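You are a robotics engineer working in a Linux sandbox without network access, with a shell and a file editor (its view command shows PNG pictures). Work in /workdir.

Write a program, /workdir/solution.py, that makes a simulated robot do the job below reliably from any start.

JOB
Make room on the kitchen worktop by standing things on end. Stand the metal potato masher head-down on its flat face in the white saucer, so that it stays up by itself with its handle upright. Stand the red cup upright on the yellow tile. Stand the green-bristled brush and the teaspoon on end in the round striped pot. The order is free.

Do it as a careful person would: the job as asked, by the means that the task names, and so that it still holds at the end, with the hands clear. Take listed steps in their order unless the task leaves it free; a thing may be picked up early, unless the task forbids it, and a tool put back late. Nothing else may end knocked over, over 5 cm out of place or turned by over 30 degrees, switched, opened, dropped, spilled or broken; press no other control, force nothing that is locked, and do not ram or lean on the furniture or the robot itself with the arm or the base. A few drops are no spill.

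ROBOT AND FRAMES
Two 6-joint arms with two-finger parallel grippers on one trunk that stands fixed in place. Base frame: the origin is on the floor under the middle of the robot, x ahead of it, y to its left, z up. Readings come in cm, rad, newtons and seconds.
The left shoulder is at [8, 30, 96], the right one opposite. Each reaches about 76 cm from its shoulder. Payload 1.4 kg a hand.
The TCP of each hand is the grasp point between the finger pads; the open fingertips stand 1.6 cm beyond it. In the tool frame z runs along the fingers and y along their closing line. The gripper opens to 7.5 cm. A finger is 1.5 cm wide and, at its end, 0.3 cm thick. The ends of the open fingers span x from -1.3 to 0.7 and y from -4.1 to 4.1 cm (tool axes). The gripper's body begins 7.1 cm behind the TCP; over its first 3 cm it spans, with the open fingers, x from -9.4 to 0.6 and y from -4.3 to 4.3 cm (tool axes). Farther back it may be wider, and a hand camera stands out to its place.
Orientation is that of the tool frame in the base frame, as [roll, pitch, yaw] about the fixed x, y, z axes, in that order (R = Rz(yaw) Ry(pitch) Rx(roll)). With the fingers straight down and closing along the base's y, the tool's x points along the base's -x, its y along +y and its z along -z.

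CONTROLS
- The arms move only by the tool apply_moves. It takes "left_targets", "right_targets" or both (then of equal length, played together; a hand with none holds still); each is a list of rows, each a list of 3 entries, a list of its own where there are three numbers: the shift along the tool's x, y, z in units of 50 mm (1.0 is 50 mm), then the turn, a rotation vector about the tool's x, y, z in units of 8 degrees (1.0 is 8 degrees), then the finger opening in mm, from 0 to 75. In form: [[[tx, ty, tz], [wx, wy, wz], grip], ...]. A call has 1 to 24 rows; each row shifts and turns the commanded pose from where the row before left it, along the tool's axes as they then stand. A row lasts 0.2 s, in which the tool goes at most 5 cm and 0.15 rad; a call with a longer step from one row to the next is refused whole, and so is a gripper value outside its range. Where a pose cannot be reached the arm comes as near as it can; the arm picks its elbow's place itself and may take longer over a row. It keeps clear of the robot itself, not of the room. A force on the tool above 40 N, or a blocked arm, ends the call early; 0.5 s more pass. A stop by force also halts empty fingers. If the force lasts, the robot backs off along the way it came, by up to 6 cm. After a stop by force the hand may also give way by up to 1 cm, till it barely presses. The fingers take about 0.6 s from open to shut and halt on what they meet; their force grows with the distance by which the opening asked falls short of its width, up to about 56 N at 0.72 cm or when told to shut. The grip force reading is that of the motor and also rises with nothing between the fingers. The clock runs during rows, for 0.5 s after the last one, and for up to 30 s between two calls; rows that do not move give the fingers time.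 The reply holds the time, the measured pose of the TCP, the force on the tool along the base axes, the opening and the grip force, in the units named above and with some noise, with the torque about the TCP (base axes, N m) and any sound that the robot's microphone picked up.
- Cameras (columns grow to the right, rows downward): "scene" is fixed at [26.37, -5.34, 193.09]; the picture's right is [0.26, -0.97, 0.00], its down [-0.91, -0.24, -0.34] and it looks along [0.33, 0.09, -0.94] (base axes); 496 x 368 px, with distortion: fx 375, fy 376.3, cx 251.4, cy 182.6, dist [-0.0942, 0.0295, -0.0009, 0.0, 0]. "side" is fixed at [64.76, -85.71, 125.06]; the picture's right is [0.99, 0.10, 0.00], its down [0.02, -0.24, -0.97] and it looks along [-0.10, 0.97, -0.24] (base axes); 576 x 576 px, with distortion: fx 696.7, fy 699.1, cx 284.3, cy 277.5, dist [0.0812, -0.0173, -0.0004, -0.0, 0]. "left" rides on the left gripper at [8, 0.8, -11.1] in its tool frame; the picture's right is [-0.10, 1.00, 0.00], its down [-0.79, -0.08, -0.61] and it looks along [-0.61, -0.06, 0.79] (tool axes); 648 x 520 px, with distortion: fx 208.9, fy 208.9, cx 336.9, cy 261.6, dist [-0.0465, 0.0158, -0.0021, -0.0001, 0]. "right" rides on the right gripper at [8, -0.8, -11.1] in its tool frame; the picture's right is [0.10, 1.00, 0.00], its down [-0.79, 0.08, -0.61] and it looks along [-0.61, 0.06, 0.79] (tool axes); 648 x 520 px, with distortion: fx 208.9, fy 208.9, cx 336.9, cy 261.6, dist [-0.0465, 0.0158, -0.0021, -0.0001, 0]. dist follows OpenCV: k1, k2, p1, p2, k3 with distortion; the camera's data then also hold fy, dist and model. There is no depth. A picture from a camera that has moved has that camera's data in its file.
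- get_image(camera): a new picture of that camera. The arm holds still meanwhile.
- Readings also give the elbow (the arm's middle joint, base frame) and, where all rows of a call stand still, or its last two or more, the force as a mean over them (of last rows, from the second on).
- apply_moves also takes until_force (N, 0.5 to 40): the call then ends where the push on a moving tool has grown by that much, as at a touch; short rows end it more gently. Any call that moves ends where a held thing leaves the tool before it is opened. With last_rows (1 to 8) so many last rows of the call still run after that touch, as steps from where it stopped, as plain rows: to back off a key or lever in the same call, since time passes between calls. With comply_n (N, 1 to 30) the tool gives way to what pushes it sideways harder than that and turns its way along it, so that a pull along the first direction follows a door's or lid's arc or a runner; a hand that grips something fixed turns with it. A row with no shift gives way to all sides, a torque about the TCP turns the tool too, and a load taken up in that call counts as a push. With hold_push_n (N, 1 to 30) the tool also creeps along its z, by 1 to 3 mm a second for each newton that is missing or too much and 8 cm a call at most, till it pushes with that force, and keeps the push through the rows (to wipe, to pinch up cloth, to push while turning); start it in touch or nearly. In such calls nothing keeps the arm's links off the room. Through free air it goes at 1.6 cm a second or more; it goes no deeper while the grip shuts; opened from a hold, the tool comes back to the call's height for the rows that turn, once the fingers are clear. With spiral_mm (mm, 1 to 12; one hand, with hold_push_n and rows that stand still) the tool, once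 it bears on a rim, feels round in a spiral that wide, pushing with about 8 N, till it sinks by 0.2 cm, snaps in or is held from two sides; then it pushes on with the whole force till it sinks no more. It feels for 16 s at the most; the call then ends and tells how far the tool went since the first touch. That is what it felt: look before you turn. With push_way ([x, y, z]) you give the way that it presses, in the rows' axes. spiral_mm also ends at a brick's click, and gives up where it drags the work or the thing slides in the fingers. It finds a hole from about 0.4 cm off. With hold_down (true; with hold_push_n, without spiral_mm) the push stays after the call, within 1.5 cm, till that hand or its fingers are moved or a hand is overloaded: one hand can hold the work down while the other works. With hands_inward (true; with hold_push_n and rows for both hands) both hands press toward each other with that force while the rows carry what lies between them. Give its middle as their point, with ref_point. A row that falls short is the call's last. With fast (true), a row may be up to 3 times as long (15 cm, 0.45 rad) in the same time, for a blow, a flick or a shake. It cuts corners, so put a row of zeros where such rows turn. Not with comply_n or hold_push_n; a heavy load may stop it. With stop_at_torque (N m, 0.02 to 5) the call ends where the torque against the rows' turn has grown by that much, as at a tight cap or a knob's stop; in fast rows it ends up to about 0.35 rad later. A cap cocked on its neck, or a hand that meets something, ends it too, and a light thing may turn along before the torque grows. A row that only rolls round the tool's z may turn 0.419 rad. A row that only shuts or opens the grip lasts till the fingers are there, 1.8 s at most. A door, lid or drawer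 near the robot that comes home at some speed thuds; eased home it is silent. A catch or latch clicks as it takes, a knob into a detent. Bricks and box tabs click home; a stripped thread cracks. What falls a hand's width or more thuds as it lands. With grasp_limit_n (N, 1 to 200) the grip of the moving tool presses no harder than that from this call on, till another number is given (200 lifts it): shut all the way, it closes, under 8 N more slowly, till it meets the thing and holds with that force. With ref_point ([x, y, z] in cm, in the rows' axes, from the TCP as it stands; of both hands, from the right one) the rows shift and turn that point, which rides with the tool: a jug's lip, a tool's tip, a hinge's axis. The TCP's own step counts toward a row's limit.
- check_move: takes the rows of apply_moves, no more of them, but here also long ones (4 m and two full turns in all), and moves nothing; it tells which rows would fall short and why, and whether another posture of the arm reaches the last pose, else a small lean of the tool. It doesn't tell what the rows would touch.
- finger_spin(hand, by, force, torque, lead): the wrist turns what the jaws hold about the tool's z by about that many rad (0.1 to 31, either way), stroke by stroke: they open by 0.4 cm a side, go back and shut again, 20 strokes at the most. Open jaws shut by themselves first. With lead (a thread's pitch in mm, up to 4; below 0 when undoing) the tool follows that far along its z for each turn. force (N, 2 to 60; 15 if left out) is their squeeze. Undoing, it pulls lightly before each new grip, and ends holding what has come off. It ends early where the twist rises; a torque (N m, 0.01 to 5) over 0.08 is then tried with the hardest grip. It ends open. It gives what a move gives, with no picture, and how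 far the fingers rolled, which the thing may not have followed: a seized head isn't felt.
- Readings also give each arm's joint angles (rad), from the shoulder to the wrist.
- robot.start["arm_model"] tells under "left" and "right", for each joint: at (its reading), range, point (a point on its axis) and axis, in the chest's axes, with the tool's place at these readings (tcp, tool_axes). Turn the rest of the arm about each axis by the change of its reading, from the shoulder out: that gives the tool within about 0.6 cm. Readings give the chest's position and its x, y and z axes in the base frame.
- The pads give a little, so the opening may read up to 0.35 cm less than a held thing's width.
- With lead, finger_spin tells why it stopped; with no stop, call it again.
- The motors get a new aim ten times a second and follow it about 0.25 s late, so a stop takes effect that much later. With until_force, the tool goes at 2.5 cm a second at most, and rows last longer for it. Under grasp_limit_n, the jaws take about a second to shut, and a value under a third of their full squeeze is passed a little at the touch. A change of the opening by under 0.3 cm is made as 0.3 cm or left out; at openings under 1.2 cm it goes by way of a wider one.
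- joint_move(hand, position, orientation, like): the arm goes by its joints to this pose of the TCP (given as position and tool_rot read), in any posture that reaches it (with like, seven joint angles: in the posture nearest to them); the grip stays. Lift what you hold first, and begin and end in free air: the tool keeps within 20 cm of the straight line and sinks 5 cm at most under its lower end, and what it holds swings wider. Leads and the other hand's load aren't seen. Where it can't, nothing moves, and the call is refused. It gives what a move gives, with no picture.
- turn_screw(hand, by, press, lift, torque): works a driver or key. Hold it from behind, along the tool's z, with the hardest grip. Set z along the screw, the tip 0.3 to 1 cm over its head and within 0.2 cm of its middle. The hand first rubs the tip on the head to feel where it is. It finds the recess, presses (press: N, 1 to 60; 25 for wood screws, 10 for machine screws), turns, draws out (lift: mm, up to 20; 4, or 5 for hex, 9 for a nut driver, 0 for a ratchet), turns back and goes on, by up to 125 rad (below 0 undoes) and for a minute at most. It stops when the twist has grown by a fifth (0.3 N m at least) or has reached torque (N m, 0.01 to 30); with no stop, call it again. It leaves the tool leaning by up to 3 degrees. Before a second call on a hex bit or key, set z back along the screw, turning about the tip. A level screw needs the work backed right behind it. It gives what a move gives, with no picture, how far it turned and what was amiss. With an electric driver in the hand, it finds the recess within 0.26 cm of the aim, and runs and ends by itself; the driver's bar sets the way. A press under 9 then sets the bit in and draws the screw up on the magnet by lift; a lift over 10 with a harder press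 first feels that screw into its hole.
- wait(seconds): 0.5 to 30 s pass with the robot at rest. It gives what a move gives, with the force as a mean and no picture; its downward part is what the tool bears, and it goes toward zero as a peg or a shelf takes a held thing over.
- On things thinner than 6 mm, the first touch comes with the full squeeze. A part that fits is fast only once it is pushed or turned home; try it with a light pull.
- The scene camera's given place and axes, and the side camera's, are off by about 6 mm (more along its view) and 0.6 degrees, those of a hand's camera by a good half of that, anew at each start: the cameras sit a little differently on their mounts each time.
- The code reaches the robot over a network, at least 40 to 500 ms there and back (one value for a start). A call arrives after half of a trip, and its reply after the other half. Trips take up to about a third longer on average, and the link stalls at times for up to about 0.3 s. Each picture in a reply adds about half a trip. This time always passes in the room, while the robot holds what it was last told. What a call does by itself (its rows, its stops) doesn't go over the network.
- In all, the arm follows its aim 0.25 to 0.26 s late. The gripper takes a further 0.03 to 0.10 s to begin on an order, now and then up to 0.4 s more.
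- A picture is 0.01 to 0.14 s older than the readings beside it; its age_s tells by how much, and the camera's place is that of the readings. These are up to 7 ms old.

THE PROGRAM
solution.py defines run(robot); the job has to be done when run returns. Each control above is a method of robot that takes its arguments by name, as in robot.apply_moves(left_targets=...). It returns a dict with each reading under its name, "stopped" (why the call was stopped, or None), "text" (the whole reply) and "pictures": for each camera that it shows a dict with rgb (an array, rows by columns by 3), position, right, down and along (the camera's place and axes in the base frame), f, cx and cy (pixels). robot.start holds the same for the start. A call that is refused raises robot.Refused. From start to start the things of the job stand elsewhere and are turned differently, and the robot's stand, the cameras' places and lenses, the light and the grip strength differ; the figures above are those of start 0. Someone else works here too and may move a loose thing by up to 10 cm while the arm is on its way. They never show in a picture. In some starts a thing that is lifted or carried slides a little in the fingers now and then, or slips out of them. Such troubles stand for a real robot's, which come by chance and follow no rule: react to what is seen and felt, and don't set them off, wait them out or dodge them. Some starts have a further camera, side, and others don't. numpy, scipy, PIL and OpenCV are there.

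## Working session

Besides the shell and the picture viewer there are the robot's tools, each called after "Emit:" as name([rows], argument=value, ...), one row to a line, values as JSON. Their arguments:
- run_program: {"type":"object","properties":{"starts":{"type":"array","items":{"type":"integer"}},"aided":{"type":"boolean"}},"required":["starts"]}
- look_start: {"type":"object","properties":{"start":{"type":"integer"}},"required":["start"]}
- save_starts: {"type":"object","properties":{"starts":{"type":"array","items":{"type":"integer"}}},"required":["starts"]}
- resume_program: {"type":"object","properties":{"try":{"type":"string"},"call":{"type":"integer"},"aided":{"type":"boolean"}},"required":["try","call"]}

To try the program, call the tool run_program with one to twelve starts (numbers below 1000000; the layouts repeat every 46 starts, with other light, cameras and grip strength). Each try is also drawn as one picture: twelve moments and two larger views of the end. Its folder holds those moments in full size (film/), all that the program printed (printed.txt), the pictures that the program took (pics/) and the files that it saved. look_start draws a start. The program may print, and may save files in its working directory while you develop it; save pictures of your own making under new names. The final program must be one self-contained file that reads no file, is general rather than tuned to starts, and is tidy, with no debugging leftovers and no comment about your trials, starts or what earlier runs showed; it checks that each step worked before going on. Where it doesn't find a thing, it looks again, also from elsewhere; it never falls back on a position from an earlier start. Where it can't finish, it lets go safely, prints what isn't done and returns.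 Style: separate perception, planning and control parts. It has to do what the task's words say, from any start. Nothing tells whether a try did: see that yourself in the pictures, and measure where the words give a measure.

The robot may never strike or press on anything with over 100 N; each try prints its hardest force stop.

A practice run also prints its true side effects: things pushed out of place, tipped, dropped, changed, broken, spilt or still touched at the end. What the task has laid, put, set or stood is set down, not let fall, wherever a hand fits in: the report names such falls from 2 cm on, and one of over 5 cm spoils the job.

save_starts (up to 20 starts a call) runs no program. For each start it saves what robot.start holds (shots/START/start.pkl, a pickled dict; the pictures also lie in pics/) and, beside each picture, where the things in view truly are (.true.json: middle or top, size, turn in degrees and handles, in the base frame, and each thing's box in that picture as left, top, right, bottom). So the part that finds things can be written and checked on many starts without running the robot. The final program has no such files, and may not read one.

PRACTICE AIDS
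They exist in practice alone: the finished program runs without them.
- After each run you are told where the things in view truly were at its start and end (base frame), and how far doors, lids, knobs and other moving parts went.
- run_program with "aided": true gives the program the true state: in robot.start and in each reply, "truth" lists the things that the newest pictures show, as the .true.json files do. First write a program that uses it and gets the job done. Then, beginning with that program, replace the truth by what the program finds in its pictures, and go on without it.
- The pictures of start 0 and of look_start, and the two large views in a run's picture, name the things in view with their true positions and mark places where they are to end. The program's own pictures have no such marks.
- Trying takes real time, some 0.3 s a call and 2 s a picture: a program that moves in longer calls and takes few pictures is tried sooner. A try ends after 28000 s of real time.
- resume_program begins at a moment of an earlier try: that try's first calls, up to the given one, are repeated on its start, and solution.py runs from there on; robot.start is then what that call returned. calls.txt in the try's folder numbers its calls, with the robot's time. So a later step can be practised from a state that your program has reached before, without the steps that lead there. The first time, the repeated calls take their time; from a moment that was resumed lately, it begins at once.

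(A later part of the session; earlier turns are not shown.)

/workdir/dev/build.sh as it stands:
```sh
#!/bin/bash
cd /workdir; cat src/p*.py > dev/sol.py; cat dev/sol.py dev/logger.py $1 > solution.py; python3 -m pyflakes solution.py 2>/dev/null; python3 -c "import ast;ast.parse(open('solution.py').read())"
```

```bash
cd /workdir; rm -f STOP; bash dev/build.sh; cat dev/lg.py; cat dev/data.py; cat dev/common.py; cat dev/slide.py; ls runs | tail -8; free -m
```

```text
from data import *
def events(run):
    f=open(glob.glob(f'/workdir/runs/{run}*/log.pkl')[0] if not os.path.exists(f'/workdir/runs/{run}/log.pkl') else f'/workdir/runs/{run}/log.pkl','rb')
    while True:
        try: yield pickle.load(f)
        except EOFError: return
def mkview(c,d):
    v=View.__new__(View); v.camera=c; v.rgb=cv2.imdecode(d['jpg'],1); v.hidden=np.unpackbits(d['hidden'])[:v.rgb.size//3].reshape(v.rgb.shape[:2])>0
    for k in('given','pose','joints','focal','centre','dist','wood'): setattr(v,k,d[k])
    v.cache=None; v.slack=np.zeros(6); v.features=[]; return v
MID={'cup':np.array([1.95,0,3]),'masher':np.array([0,0,13.5]),'teaspoon':np.array([0,0,.7]),'brush':np.array([0,0,.6]),'pot':np.array([0,0,5.9]),'saucer':np.array([0,0,.8]),'tile':np.array([0,0,.6]),'hob':np.array([0,0,2])}
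f1=lambda v,p=1:' '.join(f'{x:.{p}f}' for x in np.ravel(v))
def timeline(run,what='mpsfg',t0=0,t1=1e9):
    T={}; t=0; call=0; npic=-1; last={}; A={h:Arm(h) for h in HANDS}; arms=dict(A)
    for kind,cpu,a in events(run):
        o=None
        def err(name,P):
            if NAMES[name] not in T: return '?'
            e=T[NAMES[name]]; return f1(apply(P,MID[name])-e['centre'])+(f" y{(np.arctan2(P[1,0],P[0,0])/DEG-e['yaw']+180)%360-180:.0f}" if name not in('pot','saucer','hob') else '')
        if kind=='move':
            h,aim,g,r=a; t=r['time']; call+=1; P=readpose(r,h); last[h]=P; tw=unscrew(inverse(P)@aim); Q=arms[h].tool(A[h].joints(P))
            if 'm' in what: o=f"#{call} {h[0]} {f1(origin(Q))} lag {f1(origin(aim)-origin(P))} {f1(tw[3:]/DEG)} g{g:.0f}/{r[h+'_grip_width']} F{f1(r[h+'_force'],0)} {r['stopped'] or ''}"
        elif kind=='cal': arms={h:Arm(h,a[0][Calibration.SPAN[h]][:12]) for h in HANDS}
        elif kind=='picture':
            npic+=1; call+=1; ch=''
            for e in a[2] or []:
                if e['name'] in NAMES.values() and 'centre' in e:
                    if e['name'] in T and np.abs(np.subtract(T[e['name']]['centre'],e['centre'])).max()>.25: ch+=f" {e['name'][-6:]}->{f1(e['centre'])} y{e['yaw']:.0f}"
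                    T[e['name']]=e
            if 'p' in what or ch and 'c' in what: o=f"pic{npic} {a[0]}{ch}"
        elif kind in('search','follow'):
            if kind[0] in what: o=f"{kind} {a[0]} err {err(a[0],a[1])} q {f1(a[2:5],2)}"
        elif kind=='grasp':
            if 'g' in what: o=f"grasp {a[0]} err {err(a[0],a[1])} q {f1(a[2:5],2)} d {f1(a[5][:3])} {f1(a[5][3:]/DEG,0)} tilt {np.arccos(abs(a[1][2,2 if a[0] in ('cup','masher') else 0]))/DEG:.0f}"
        elif kind=='plan': H=a[2]; o=f"PLAN {a[0]} {a[1]} cost {H['cost']:.1f} {'berth' if a[3] else 'layby'} tcp {f1(origin(H['tools']))} z {f1(H['tools'][:3,2],2)}"
        elif kind=='gripped': o=f"GRIPPED {a[0]} w{a[2]} err {err(a[0],a[3]@a[4])}"
        elif kind=='release': o=f"RELEASE {a[0]} at {f1(origin(a[1]))}"
        elif kind=='fingers': o=f"fingers {a[0]} {f1(origin(a[1]),2)} q {f1(a[2:],2)}" if 's' in what else None
        else: o=f"{kind.upper()} {a}"
        if o and t0<=t<=t1: print(f'{t:.0f} {o}')

def survey(run,upto=None):
    """views up to the first calibration (or picture number), with calibrated poses, and truth"""
    V=[]; T={}
    for kind,cpu,a in events(run):
        if kind=='picture':
            v=mkview(a[0],a[1]); V.append(v)
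            for e in a[2] or []:
                if 'centre' in e: T[e['name']]=e
            v.T=dict(T)
        if kind=='cal':
            for v,p in zip(V,a[1]): v.pose=p
            if upto is None or len(V)>upto: return V,T,a
    return V,T,None
if __name__=='__main__': timeline(sys.argv[1],sys.argv[2],*map(float,sys.argv[3:]))
from cal1 import *
NAMES={'masher':'potato masher','cup':'coffee cup','teaspoon':'teaspoon','brush':'pastry brush','pot':'striped pot','saucer':'dishwasher tablet saucer','tile':'tile trivet','hob':'hob front left knob'}
SH={s.name:s for s in (f() for f in (masher_shape,cup_shape,spoon_shape,brush_shape,pot_shape,saucer_shape,tile_shape,hob_shape))}
def tpose(name,t):
    T=shift(*t['centre'][:2],91)
    if name in('hob','pot','saucer'): return T
    return T@turn('z',t['yaw']*DEG)@shift(-1.95*(name=='cup'),0,0)
RUNS=('006_start9','006_start10','005_start7','005_start13','005_start3')
def oldrun(run):
    C=pickle.load(open(f'../runs/{run}/cal.pkl','rb')); n=int(run.split('start')[1])
    for v in C.views:
        v.cache=None
        v.hidden[:]=False
        if v.camera in HANDS:
            v.hide_blocks([apply(inverse(C.mount(v.camera)),b) for b in Body.blocks(7.5)])
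            v.hide_balls(Body.centres(C.arms[v.camera].links(v.joints),7.5)[Body.LINKS],Body.RADII[Body.LINKS])
        v.balance(np.array([5,.17,.25],np.float32))
        v.true={k:tpose(k,t) for k in NAMES for t in (v.truth or []) if t['name']==NAMES[k]}
    return C
def draw(v,shape,T,size=300,pad=1.25):
    loc=inverse(v.pose)@T; c=origin(inverse(loc)); P,Tn,A,B,N=shape.edges.transpose(1,0,2); ray=P-c
    n=np.cross(Tn,ray); d=np.linalg.norm(n,axis=1); n=n/d[:,None]; ext=np.hypot((A*n).sum(1),(B*n).sum(1)); ext=ext/np.sqrt(np.maximum(1-(ext/d)**2,.1))
    vis=(N*ray).sum(1)<=0; uv=v.pixels(apply(loc,P+n*ext[:,None]))[vis]
    lo,hi=uv.min(0),uv.max(0); s=size/max((hi-lo).max()*pad,20); m=(lo+hi)/2
    M=np.array([[s,0,size/2-s*m[0]],[0,s,size/2-s*m[1]]],float)
    rgb=np.where(v.hidden[...,None],v.rgb//2+np.array([0,0,60],np.uint8),v.rgb)
    im=cv2.warpAffine(rgb,M,(size,size),flags=cv2.INTER_CUBIC)
    for p in uv: cv2.circle(im,tuple(np.rint((M@np.r_[p,1])*16).astype(int).tolist()),18,(0,255,255),-1,cv2.LINE_AA,4)
    return np.ascontiguousarray(im[::-1,::-1]) if v.camera in HANDS else im
import pickle, json, numpy as np, cv2, glob, os
def load(n): return pickle.load(open(f'/workdir/shots/{n}/start.pkl','rb'))
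def truth(n):
    return {t['name']:t for t in json.load(open(f'/workdir/shots/{n}/pics/000_scene.true.json'))['things']}
def starts(): return sorted(int(os.path.basename(p)) for p in glob.glob('/workdir/shots/*'))
def save(name,rgb): cv2.imwrite(f'/workdir/view/{name}.png',np.ascontiguousarray(rgb[:,:,::-1]))
def tile(ims,cols):
    h=max(i.shape[0] for i in ims); w=max(i.shape[1] for i in ims)
    rows=(len(ims)+cols-1)//cols
    out=np.zeros((rows*h,cols*w,3),np.uint8)
    for k,i in enumerate(ims): out[k//cols*h:k//cols*h+i.shape[0],k%cols*w:k%cols*w+i.shape[1]]=i
    return out
def ortho(v,z=91.,x0=85,y0=45,w=850,h=520,s=.1):
    c,r=np.meshgrid(np.arange(w),np.arange(h)); X=np.stack([x0-r*s,y0-c*s,np.full(c.shape,z)],-1)
    return cv2.remap(v.rgb,v.project(X),None,cv2.INTER_CUBIC)
from lg import *
for run in sys.argv[1:]:
    A={h:Arm(h) for h in HANDS}; arms=dict(A); last={}; held=None; t=0; T={}; print('==',run); out=''
    for kind,cpu,a in events(run):
        if kind=='cal': arms={h:Arm(h,a[0][Calibration.SPAN[h]][:12]) for h in HANDS}
        if kind=='move':
            h,aim,g,r=a; t=r['time']; last[h]=A[h].joints(readpose(r,h))
            if r['stopped']: print(f'{t:.0f} STOP',r['stopped'])
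            if held and h==held[1] and g>5: print(out); held=None
        if kind=='gripped': held=a[:2]; ref=apply(a[4],MID[a[0]]); out=f'{t:.0f} {a[0]} w{a[2]}:'; prev=None
        if kind=='picture':
            for e in a[2] or []:
                if held and e['name']==NAMES[held[0]]:
                    p=apply(inverse(arms[held[1]].tool(last[held[1]])),e['centre'])-ref
                    if prev is None or np.abs(p-prev).max()>.3: out+=f" [{t:.0f}: {f1(p)} t{e.get('tilt',0):.0f}]"; prev=p
005_start7
006_start10
006_start9
007_start0
008_start12
008_start18
008_start3
008_start5
               total        used        free      shared  buff/cache   available
Mem:            3984         334        3332          13         542        3650
Swap:              0           0           0
```

Emit:
run_program(starts=[0,1,4,6,8,11], aided=true)

```text
start 0: the program ran to its end; ended at 297 s after 163 calls; force stops 0; side effects: none; picture: runs/009_start0/film.png
truly, at the start (base frame, cm): potato masher middle [62.0, -7.8, 104.5], turned 0.0 degrees; dishwasher tablet saucer middle [75.0, 13.0, 91.8], turned -90.0 degrees; coffee cup middle [43.4, -25.0, 94.0], turned 106.0 degrees; tile trivet middle [71.6, -21.7, 91.6], turned 136.0 degrees; pastry brush middle [48.6, 17.7, 91.6], turned 10.0 degrees; striped pot middle [47.8, -11.6, 96.9], turned -90.0 degrees; teaspoon middle [50.7, 5.2, 91.7], turned 171.0 degrees; oven temperature dial middle [34.5, 37.1, 80.6], turned to 0.0 degrees (shut 0.0, open 260.0); dishwasher start button middle [38.0, -30.1, 77.1], slid to -0.0 (shut 0.0, open 0.2); hob front left knob middle [50.3, 29.6, 93.0], turned to 0.0 degrees (shut 0.0, open 160.0); dishwasher power button middle [38.0, 3.9, 77.1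], slid to -0.0 (shut 0.0, open 0.2); dishwasher program dial middle [37.1, -2.1, 77.7], turned to 0.0 degrees (shut 0.0, open 240.0); hob back left knob middle [62.3, 29.6, 93.0], turned to 0.0 degrees (shut 0.0, open 160.0); oven mode dial middle [34.5, 71.1, 80.6], turned to 0.0 degrees (shut 0.0, open 270.0); hob back right knob middle [74.3, 29.6, 93.0], turned to 0.0 degrees (shut 0.0, open 160.0); oven door middle [37.4, 54.1, 52.0], turned to -0.0 degrees (shut 0.0, open 88.0)
truly, at the end (base frame, cm): potato masher middle [75.3, 12.8, 105.0], turned -5.0 degrees; dishwasher tablet saucer middle [75.0, 13.0, 91.8], turned -90.0 degrees; coffee cup middle [71.9, -19.2, 95.2], turned 62.0 degrees; tile trivet middle [71.6, -21.7, 91.6], turned 136.0 degrees; pastry brush middle [48.3, -13.3, 100.9], turned -45.0 degrees; striped pot middle [47.8, -11.6, 96.9], turned -90.0 degrees; teaspoon middle [48.5, -11.7, 97.9], turned 71.0 degrees; hob front left knob middle [50.3, 29.6, 93.0], turned to 0.0 degrees (shut 0.0, open 160.0); oven temperature dial middle [34.5, 37.1, 80.6], turned to 0.0 degrees (shut 0.0, open 260.0); hob back left knob middle [62.3, 29.6, 93.0], turned to 0.0 degrees (shut 0.0, open 160.0)
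truly, parts that move: oven temperature dial turns from 0 (shut) to 260 (open) degrees: 0 at the start, 0 to 0 on the way, 0 at the end; dishwasher start button slides from 0 (shut) to 2 (open) mm: -0 at the start, -0 to -0 on the way, -0 at the end; hob front left knob turns from 0 (shut) to 160 (open) degrees: 0 at the start, 0 to 0 on the way, 0 at the end; dishwasher power button slides from 0 (shut) to 2 (open) mm: -0 at the start, -0 to -0 on the way, -0 at the end; dishwasher program dial turns from 0 (shut) to 240 (open) degrees: 0 at the start, 0 to 0 on the way, 0 at the end; hob back left knob turns from 0 (shut) to 160 (open) degrees: 0 at the start, 0 to 0 on the way, 0 at the end; oven mode dial turns from 0 (shut) to 270 (open) degrees: 0 at the start, 0 to 0 on the way, 0 at the end; hob back right knob turns from 0 (shut) to 160 (open) degrees: 0 at the start, 0 to 0 on the way, 0 at the end
All four things stand in their places.
cpu 56 MB 396 wall 1069

start 1: the program ran to its end; ended at 332 s after 187 calls; force stops 0; side effects: none; picture: runs/009_start1/film.png
truly, at the start (base frame, cm): potato masher middle [62.0, 7.2, 104.5], turned 0.0 degrees; dishwasher tablet saucer middle [75.0, 28.0, 91.8], turned -90.0 degrees; coffee cup middle [53.2, -15.6, 94.0], turned -173.0 degrees; tile trivet middle [74.1, 6.0, 91.6], turned 87.0 degrees; pastry brush middle [51.0, 22.0, 91.6], turned -90.0 degrees; striped pot middle [47.8, 3.4, 96.9], turned -90.0 degrees; teaspoon middle [44.6, 22.0, 91.7], turned 82.0 degrees; dishwasher power button middle [38.0, 18.9, 77.1], slid to -0.0 (shut 0.0, open 0.2); dishwasher start button middle [38.0, -15.1, 77.1], slid to -0.0 (shut 0.0, open 0.2); dishwasher program dial middle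 [37.1, 12.9, 77.7], turned to 0.0 degrees (shut 0.0, open 240.0); oven temperature dial middle [34.5, 52.1, 80.6], turned to 0.0 degrees (shut 0.0, open 260.0); hob front left knob middle [50.3, 44.6, 93.0], turned to 0.0 degrees (shut 0.0, open 160.0); hob back left knob middle [62.3, 44.6, 93.0], turned to 0.0 degrees (shut 0.0, open 160.0)
truly, at the end (base frame, cm): potato masher middle [74.9, 27.5, 105.0], turned -4.0 degrees; dishwasher tablet saucer middle [75.0, 28.0, 91.8], turned -90.0 degrees; coffee cup middle [71.9, 5.0, 95.2], turned -161.0 degrees; tile trivet middle [74.1, 6.0, 91.6], turned 87.0 degrees; pastry brush middle [49.2, 2.2, 101.4], turned -28.0 degrees; striped pot middle [47.5, 3.7, 96.9], turned -89.0 degrees; teaspoon middle [48.0, 4.4, 97.6], turned 138.0 degrees; hob front left knob middle [50.3, 44.6, 93.0], turned to 0.0 degrees (shut 0.0, open 160.0); kettle lid middle [17.2, -75.2, 112.5], turned to -0.0 degrees (shut 0.0, open 82.0); kettle middle [18.7, -72.8, 102.4], turned 60.0 degrees; oven temperature dial middle [34.5, 52.1, 80.6], turned to 0.0 degrees (shut 0.0, open 260.0); kettle switch middle [28.2, -75.6, 94.8], turned to 0.0 degrees (shut 0.0, open 14.0); hob back left knob middle [62.3, 44.6, 93.0], turned to 0.0 degrees (shut 0.0, open 160.0); kettle base middle [17.1, -75.6, 92.1], turned 60.0 degrees
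truly, parts that move: dishwasher power button slides from 0 (shut) to 2 (open) mm: -0 at the start, -0 to -0 on the way, -0 at the end; dishwasher start button slides from 0 (shut) to 2 (open) mm: -0 at the start, -0 to -0 on the way, -0 at the end; dishwasher program dial turns from 0 (shut) to 240 (open) degrees: 0 at the start, 0 to 0 on the way, 0 at the end; oven temperature dial turns from 0 (shut) to 260 (open) degrees: 0 at the start, 0 to 0 on the way, 0 at the end; hob front left knob turns from 0 (shut) to 160 (open) degrees: 0 at the start, 0 to 0 on the way, 0 at the end; hob back left knob turns from 0 (shut) to 160 (open) degrees: 0 at the start, 0 to 0 on the way, 0 at the end; kettle lid turns from 0 (shut) to 82 (open) degrees: -0 at the start, -0 to -0 on the way, -0 at the end; hob back right knob turns from 0 (shut) to 160 (open) degrees: 0 at the start, 0 to 0 on the way, 0 at the end
Setback: the teaspoon is not where it was.
All four things stand in their places.
cpu 60 MB 385 wall 1138

start 4: the program ran to its end; ended at 505 s after 257 calls; force stops 0; side effects: none; picture: runs/009_start4/film.png
truly, at the start (base frame, cm): potato masher middle [62.0, -2.8, 104.5], turned 0.0 degrees; dishwasher tablet saucer middle [75.0, 18.0, 91.8], turned -90.0 degrees; coffee cup middle [53.1, -29.0, 94.0], turned -67.0 degrees; tile trivet middle [68.0, -17.6, 91.6], turned 95.0 degrees; pastry brush middle [55.0, 13.2, 91.6], turned -113.0 degrees; striped pot middle [47.8, -6.6, 96.9], turned -90.0 degrees; teaspoon middle [43.1, 12.7, 91.7], turned -75.0 degrees; dishwasher start button middle [38.0, -25.1, 77.1], slid to -0.0 (shut 0.0, open 0.2); oven temperature dial middle [34.5, 42.1, 80.6], turned to 0.0 degrees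 (shut 0.0, open 260.0); hob front left knob middle [50.3, 34.6, 93.0], turned to 0.0 degrees (shut 0.0, open 160.0); dishwasher power button middle [38.0, 8.9, 77.1], slid to -0.0 (shut 0.0, open 0.2); dishwasher program dial middle [37.1, 2.9, 77.7], turned to 0.0 degrees (shut 0.0, open 240.0); hob back left knob middle [62.3, 34.6, 93.0], turned to 0.0 degrees (shut 0.0, open 160.0); hob back right knob middle [74.3, 34.6, 93.0], turned to 0.0 degrees (shut 0.0, open 160.0)
truly, at the end (base frame, cm): potato masher middle [75.6, 18.0, 105.0], turned -1.0 degrees; dishwasher tablet saucer middle [75.1, 18.0, 91.8], turned -90.0 degrees; coffee cup middle [67.4, -19.3, 95.2], turned -123.0 degrees; tile trivet middle [68.0, -17.6, 91.6], turned 95.0 degrees; pastry brush middle [48.2, -7.5, 101.8], turned 166.0 degrees; striped pot middle [47.7, -6.6, 96.9], turned -88.0 degrees; teaspoon middle [46.0, -6.8, 98.0], turned 104.0 degrees; hob front left knob middle [50.3, 34.6, 93.0], turned to 0.0 degrees (shut 0.0, open 160.0); oven temperature dial middle [34.5, 42.1, 80.6], turned to 0.0 degrees (shut 0.0, open 260.0); kettle lid middle [17.2, -85.2, 112.5], turned to -0.0 degrees (shut 0.0, open 82.0); kettle middle [18.7, -82.8, 102.4], turned 60.0 degrees; hob back left knob middle [62.3, 34.6, 93.0], turned to 0.0 degrees (shut 0.0, open 160.0); kettle switch middle [28.2, -85.6, 94.8], turned to 0.0 degrees (shut 0.0, open 14.0); oven mode dial middle [34.5, 76.1, 80.6], turned to 0.0 degrees (shut 0.0, open 270.0)
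truly, parts that move: dishwasher start button slides from 0 (shut) to 2 (open) mm: -0 at the start, -0 to -0 on the way, -0 at the end; oven temperature dial turns from 0 (shut) to 260 (open) degrees: 0 at the start, 0 to 0 on the way, 0 at the end; hob front left knob turns from 0 (shut) to 160 (open) degrees: 0 at the start, 0 to 0 on the way, 0 at the end; dishwasher power button slides from 0 (shut) to 2 (open) mm: -0 at the start, -0 to -0 on the way, -0 at the end; dishwasher program dial turns from 0 (shut) to 240 (open) degrees: 0 at the start, 0 to 0 on the way, 0 at the end; hob back left knob turns from 0 (shut) to 160 (open) degrees: 0 at the start, 0 to 0 on the way, 0 at the end; hob back right knob turns from 0 (shut) to 160 (open) degrees: 0 at the start, 0 to 0 on the way, 0 at the end; oven mode dial turns from 0 (shut) to 270 (open) degrees: 0 at the start, 0 to 0 on the way, 0 at the end
Setback: the cup is not where it was.
Setback: the fingers did not close on the brush.
Setback: the brush is not where it was.
Setback: the left arm was stopped: stopped in row 5 (left hand): the held thing left the tool; the commanded pose is now the measured one.
Setback: the fingers did not close on the brush.
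Setback: the left arm was stopped: stopped in row 23 (left hand): the held thing left the tool; the commanded pose is now the measured one.
All four things stand in their places.
cpu 88 MB 405 wall 1516

start 6: the program ran to its end; ended at 640 s after 213 calls; force stops 1, the hardest at 40 N; side effects: masher tipped; picture: runs/009_start6/film.png
truly, at the start (base frame, cm): potato masher middle [62.0, 2.2, 104.5], turned 0.0 degrees; dishwasher tablet saucer middle [75.0, 23.0, 91.8], turned -90.0 degrees; coffee cup middle [58.3, -22.7, 94.0], turned -71.0 degrees; tile trivet middle [66.6, -9.5, 91.6], turned -93.0 degrees; pastry brush middle [57.5, 17.3, 91.6], turned 62.0 degrees; striped pot middle [47.8, -1.6, 96.9], turned -90.0 degrees; teaspoon middle [41.2, 15.5, 91.7], turned 33.0 degrees; dishwasher start button middle [38.0, -20.1, 77.1], slid to -0.0 (shut 0.0, open 0.2); oven temperature dial middle [34.5, 47.1, 80.6], turned to 0.0 degrees (shut 0.0, open 260.0); dishwasher power button middle [38.0, 13.9, 77.1], slid to -0.0 (shut 0.0, open 0.2); hob front left knob middle [50.3, 39.6, 93.0], turned to 0.0 degrees (shut 0.0, open 160.0); dishwasher program dial middle [37.1, 7.9, 77.7], turned to 0.0 degrees (shut 0.0, open 240.0); hob back left knob middle [62.3, 39.6, 93.0], turned to 0.0 degrees (shut 0.0, open 160.0); hob back right knob middle [74.3, 39.6, 93.0], turned to 0.0 degrees (shut 0.0, open 160.0)
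truly, at the end (base frame, cm): potato masher middle [75.2, 7.3, 92.2], turned 0.0 degrees; dishwasher tablet saucer middle [75.2, 23.1, 91.8], turned -92.0 degrees; coffee cup middle [75.2, -9.9, 94.0], turned -35.0 degrees; tile trivet middle [66.6, -9.4, 91.6], turned -93.0 degrees; pastry brush middle [57.5, 17.3, 91.6], turned 62.0 degrees; striped pot middle [47.8, -1.6, 96.9], turned -90.0 degrees; teaspoon middle [41.2, 15.5, 91.7], turned 33.0 degrees; jug middle [87.5, -13.1, 100.5], turned -70.0 degrees; storage tin middle [91.0, 10.6, 99.7], turned -86.0 degrees; gas cock middle [83.0, -10.0, 121.0], turned to 0.0 degrees (shut 90.0, open 0.0); lid middle [91.0, 10.6, 108.6], turned -86.0 degrees; hob front left knob middle [50.3, 39.6, 93.0], turned to 0.0 degrees (shut 0.0, open 160.0); oven temperature dial middle [34.5, 47.1, 80.6], turned to 0.0 degrees (shut 0.0, open 260.0); boiler filling valve middle [83.0, -25.5, 123.5], turned to 90.0 degrees (shut 90.0, open 0.0); storage tin middle [91.0, 20.4, 99.8], turned -93.0 degrees; lid middle [91.0, 20.4, 108.8], turned -93.0 degrees
truly, parts that move: dishwasher start button slides from 0 (shut) to 2 (open) mm: -0 at the start, -0 to -0 on the way, -0 at the end; oven temperature dial turns from 0 (shut) to 260 (open) degrees: 0 at the start, 0 to 0 on the way, 0 at the end; dishwasher power button slides from 0 (shut) to 2 (open) mm: -0 at the start, -0 to -0 on the way, -0 at the end; hob front left knob turns from 0 (shut) to 160 (open) degrees: 0 at the start, 0 to 0 on the way, 0 at the end; dishwasher program dial turns from 0 (shut) to 240 (open) degrees: 0 at the start, 0 to 0 on the way, 0 at the end; hob back left knob turns from 0 (shut) to 160 (open) degrees: 0 at the start, 0 to 0 on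 the way, 0 at the end; hob back right knob turns from 0 (shut) to 160 (open) degrees: 0 at the start, 0 to 0 on the way, 0 at the end; kettle switch turns from 0 (shut) to 14 (open) degrees: 0 at the start, 0 to 0 on the way, 0 at the end
anded pose is now the measured one.
Setback: the right arm was stopped: stopped in row 1 (right hand): the arm was blocked (hand on something outside); the commanded pose is now the measured one.
Setback: the right arm was stopped: stopped in row 1 (right hand): the arm was blocked (hand on something outside); the commanded pose is now the measured one.
Setback: the right arm was stopped: stopped in row 1 (right hand): the arm was blocked (hand on something outside); the commanded pose is now the measured one.
Setback: the right arm was stopped: stopped in row 1 (right hand): the arm was blocked (hand on something outside); the commanded pose is now the measured one.
Setback: the right arm was stopped: stopped in row 1 (right hand): the arm was blocked (hand on something outside); the commanded pose is now the measured one.
Setback: the right arm was stopped: stopped in row 1 (right hand): the arm was blocked (hand on something outside); the commanded pose is now the measured one.
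Setback: the right arm was stopped: stopped in row 1 (right hand): the arm was blocked (hand on something outside); the commanded pose is now the measured one.
Setback: the right arm was stopped: stopped in row 1 (right hand): the arm was blocked (hand on something outside); the commanded pose is now the measured one.
Setback: the right arm was stopped: stopped in row 1 (right hand): the arm was blocked (hand on something outside); the commanded pose is now the measured one.
Setback: the right arm was stopped: stopped in row 1 (right hand): the arm was blocked (hand on something outside); the commanded pose is now the measured one.
Setback: the right arm was stopped: stopped in row 1 (right hand): the arm was blocked (hand on something outside); the commanded pose is now the measured one.
Setback: the right arm was stopped: stopped in row 1 (right hand): the arm was blocked (hand on something outside); the commanded pose is now the measured one.
Setback: the right arm was stopped: stopped in row 1 (right hand): the arm was blocked (hand on something outside); the commanded pose is now the measured one.
Setback: the right arm was stopped: stopped in row 1 (right hand): the arm was blocked (hand on something outside); the commanded pose is now the measured one.
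Setback: the right arm was stopped: stopped in row 1 (right hand): the arm was blocked (hand on something outside); the commanded pose is now the measured one.
Not done: masher, cup, teaspoon, brush
cpu 121 MB 392 wall 2600

start 8: the program ran to its end; ended at 390 s after 177 calls; force stops 0; side effects: none; picture: runs/009_start8/film.png
truly, at the start (base frame, cm): potato masher middle [62.0, 2.2, 104.5], turned 0.0 degrees; dishwasher tablet saucer middle [75.0, 23.0, 91.8], turned -90.0 degrees; coffee cup middle [52.7, -23.4, 94.0], turned 87.0 degrees; tile trivet middle [65.6, -12.3, 91.6], turned 30.0 degrees; pastry brush middle [53.5, 19.9, 91.6], turned 102.0 degrees; striped pot middle [47.8, -1.6, 96.9], turned -90.0 degrees; teaspoon middle [38.8, 23.1, 91.7], turned -102.0 degrees; dishwasher start button middle [38.0, -20.1, 77.1], slid to -0.0 (shut 0.0, open 0.2); oven temperature dial middle [34.5, 47.1, 80.6], turned to 0.0 degrees (shut 0.0, open 260.0); dishwasher power button middle [38.0, 13.9, 77.1], slid to -0.0 (shut 0.0, open 0.2); hob front left knob middle [50.3, 39.6, 93.0], turned to 0.0 degrees (shut 0.0, open 160.0); dishwasher program dial middle [37.1, 7.9, 77.7], turned to 0.0 degrees (shut 0.0, open 240.0); hob back left knob middle [62.3, 39.6, 93.0], turned to 0.0 degrees (shut 0.0, open 160.0)
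truly, at the end (base frame, cm): potato masher middle [75.1, 22.7, 105.0], turned -3.0 degrees; dishwasher tablet saucer middle [75.0, 23.0, 91.8], turned -90.0 degrees; coffee cup middle [66.1, -10.3, 95.2], turned 66.0 degrees; tile trivet middle [65.6, -12.3, 91.6], turned 30.0 degrees; pastry brush middle [49.3, -0.3, 101.4], turned 35.0 degrees; striped pot middle [47.8, -1.6, 96.9], turned -90.0 degrees; teaspoon middle [49.6, -1.1, 98.3], turned -160.0 degrees; hob front left knob middle [50.3, 39.6, 93.0], turned to 0.0 degrees (shut 0.0, open 160.0); oven temperature dial middle [34.5, 47.1, 80.6], turned to 0.0 degrees (shut 0.0, open 260.0); kettle lid middle [17.2, -80.2, 112.5], turned to -0.0 degrees (shut 0.0, open 82.0); kettle middle [18.7, -77.8, 102.4], turned 60.0 degrees; kettle switch middle [28.2, -80.6, 94.8], turned to 0.0 degrees (shut 0.0, open 14.0); hob back left knob middle [62.3, 39.6, 93.0], turned to 0.0 degrees (shut 0.0, open 160.0); kettle base middle [17.1, -80.6, 92.1], turned 60.0 degrees
truly, parts that move: dishwasher start button slides from 0 (shut) to 2 (open) mm: -0 at the start, -0 to -0 on the way, -0 at the end; oven temperature dial turns from 0 (shut) to 260 (open) degrees: 0 at the start, 0 to 0 on the way, 0 at the end; dishwasher power button slides from 0 (shut) to 2 (open) mm: -0 at the start, -0 to -0 on the way, -0 at the end; hob front left knob turns from 0 (shut) to 160 (open) degrees: 0 at the start, 0 to 0 on the way, 0 at the end; dishwasher program dial turns from 0 (shut) to 240 (open) degrees: 0 at the start, 0 to 0 on the way, 0 at the end; hob back left knob turns from 0 (shut) to 160 (open) degrees: 0 at the start, 0 to 0 on the way, 0 at the end; hob back right knob turns from 0 (shut) to 160 (open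) degrees: 0 at the start, 0 to 0 on the way, 0 at the end; boiler flap turns from 0 (shut) to 100 (open) degrees: -0 at the start, -0 to -0 on the way, -0 at the end
All four things stand in their places.
cpu 68 MB 389 wall 1242

start 11: the program ran to its end; ended at 329 s after 165 calls; force stops 0; side effects: none; picture: runs/009_start11/film.png
truly, at the start (base frame, cm): potato masher middle [62.0, 2.2, 104.5], turned 0.0 degrees; dishwasher tablet saucer middle [75.0, 23.0, 91.8], turned -90.0 degrees; coffee cup middle [53.7, -22.5, 94.0], turned -149.0 degrees; tile trivet middle [67.3, -11.9, 91.6], turned 103.0 degrees; pastry brush middle [48.4, 24.1, 91.6], turned 5.0 degrees; striped pot middle [47.8, -1.6, 96.9], turned -90.0 degrees; teaspoon middle [45.1, 13.3, 91.7], turned 140.0 degrees; dishwasher start button middle [38.0, -20.1, 77.1], slid to -0.0 (shut 0.0, open 0.2); oven temperature dial middle [34.5, 47.1, 80.6], turned to 0.0 degrees (shut 0.0, open 260.0); dishwasher power button middle [38.0, 13.9, 77.1], slid to -0.0 (shut 0.0, open 0.2); hob front left knob middle [50.3, 39.6, 93.0], turned to 0.0 degrees (shut 0.0, open 160.0); dishwasher program dial middle [37.1, 7.9, 77.7], turned to 0.0 degrees (shut 0.0, open 240.0); hob back left knob middle [62.3, 39.6, 93.0], turned to 0.0 degrees (shut 0.0, open 160.0)
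truly, at the end (base frame, cm): potato masher middle [74.9, 22.6, 105.0], turned -6.0 degrees; dishwasher tablet saucer middle [75.0, 23.0, 91.8], turned -90.0 degrees; coffee cup middle [66.4, -13.2, 95.2], turned -139.0 degrees; tile trivet middle [67.3, -11.9, 91.6], turned 103.0 degrees; pastry brush middle [50.1, -1.3, 101.3], turned -17.0 degrees; striped pot middle [48.2, -1.0, 96.9], turned -95.0 degrees; teaspoon middle [47.4, -1.8, 97.8], turned 121.0 degrees; hob front left knob middle [50.3, 39.6, 93.0], turned to 0.0 degrees (shut 0.0, open 160.0); oven temperature dial middle [34.5, 47.1, 80.6], turned to 0.0 degrees (shut 0.0, open 260.0); kettle lid middle [17.2, -80.2, 112.5], turned to -0.0 degrees (shut 0.0, open 82.0); kettle middle [18.7, -77.8, 102.4], turned 60.0 degrees; kettle switch middle [28.2, -80.6, 94.8], turned to 0.0 degrees (shut 0.0, open 14.0); hob back left knob middle [62.3, 39.6, 93.0], turned to 0.0 degrees (shut 0.0, open 160.0); kettle base middle [17.1, -80.6, 92.1], turned 60.0 degrees
truly, parts that move: dishwasher start button slides from 0 (shut) to 2 (open) mm: -0 at the start, -0 to -0 on the way, -0 at the end; oven temperature dial turns from 0 (shut) to 260 (open) degrees: 0 at the start, 0 to 0 on the way, 0 at the end; dishwasher power button slides from 0 (shut) to 2 (open) mm: -0 at the start, -0 to -0 on the way, -0 at the end; hob front left knob turns from 0 (shut) to 160 (open) degrees: 0 at the start, 0 to 0 on the way, 0 at the end; dishwasher program dial turns from 0 (shut) to 240 (open) degrees: 0 at the start, 0 to 0 on the way, 0 at the end; hob back left knob turns from 0 (shut) to 160 (open) degrees: 0 at the start, 0 to 0 on the way, 0 at the end; kettle lid turns from 0 (shut) to 82 (open) degrees: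 -0 at the start, -0 to -0 on the way, -0 at the end; hob back right knob turns from 0 (shut) to 160 (open) degrees: 0 at the start, 0 to 0 on the way, 0 at the end
Setback: the left hand does not get to where it should.
Setback: the teaspoon can't be set down as it sits in the hand.
Setback: the teaspoon can't be set down as it sits in the hand.
Setback: the teaspoon can't be set down as it sits in the hand.
Setback: the teaspoon can't be set down as it sits in the hand.
Setback: the teaspoon can't be set down as it sits in the hand.
Setback: the teaspoon can't be set down as it sits in the hand.
Setback: the teaspoon can't be set down as it sits in the hand.
Setback: the teaspoon can't be set down as it sits in the hand.
Setback: the teaspoon can't be set down as it sits in the hand.
Setback: the pot is not where it was.
Not done: teaspoon
cpu 68 MB 392 wall 1141
```

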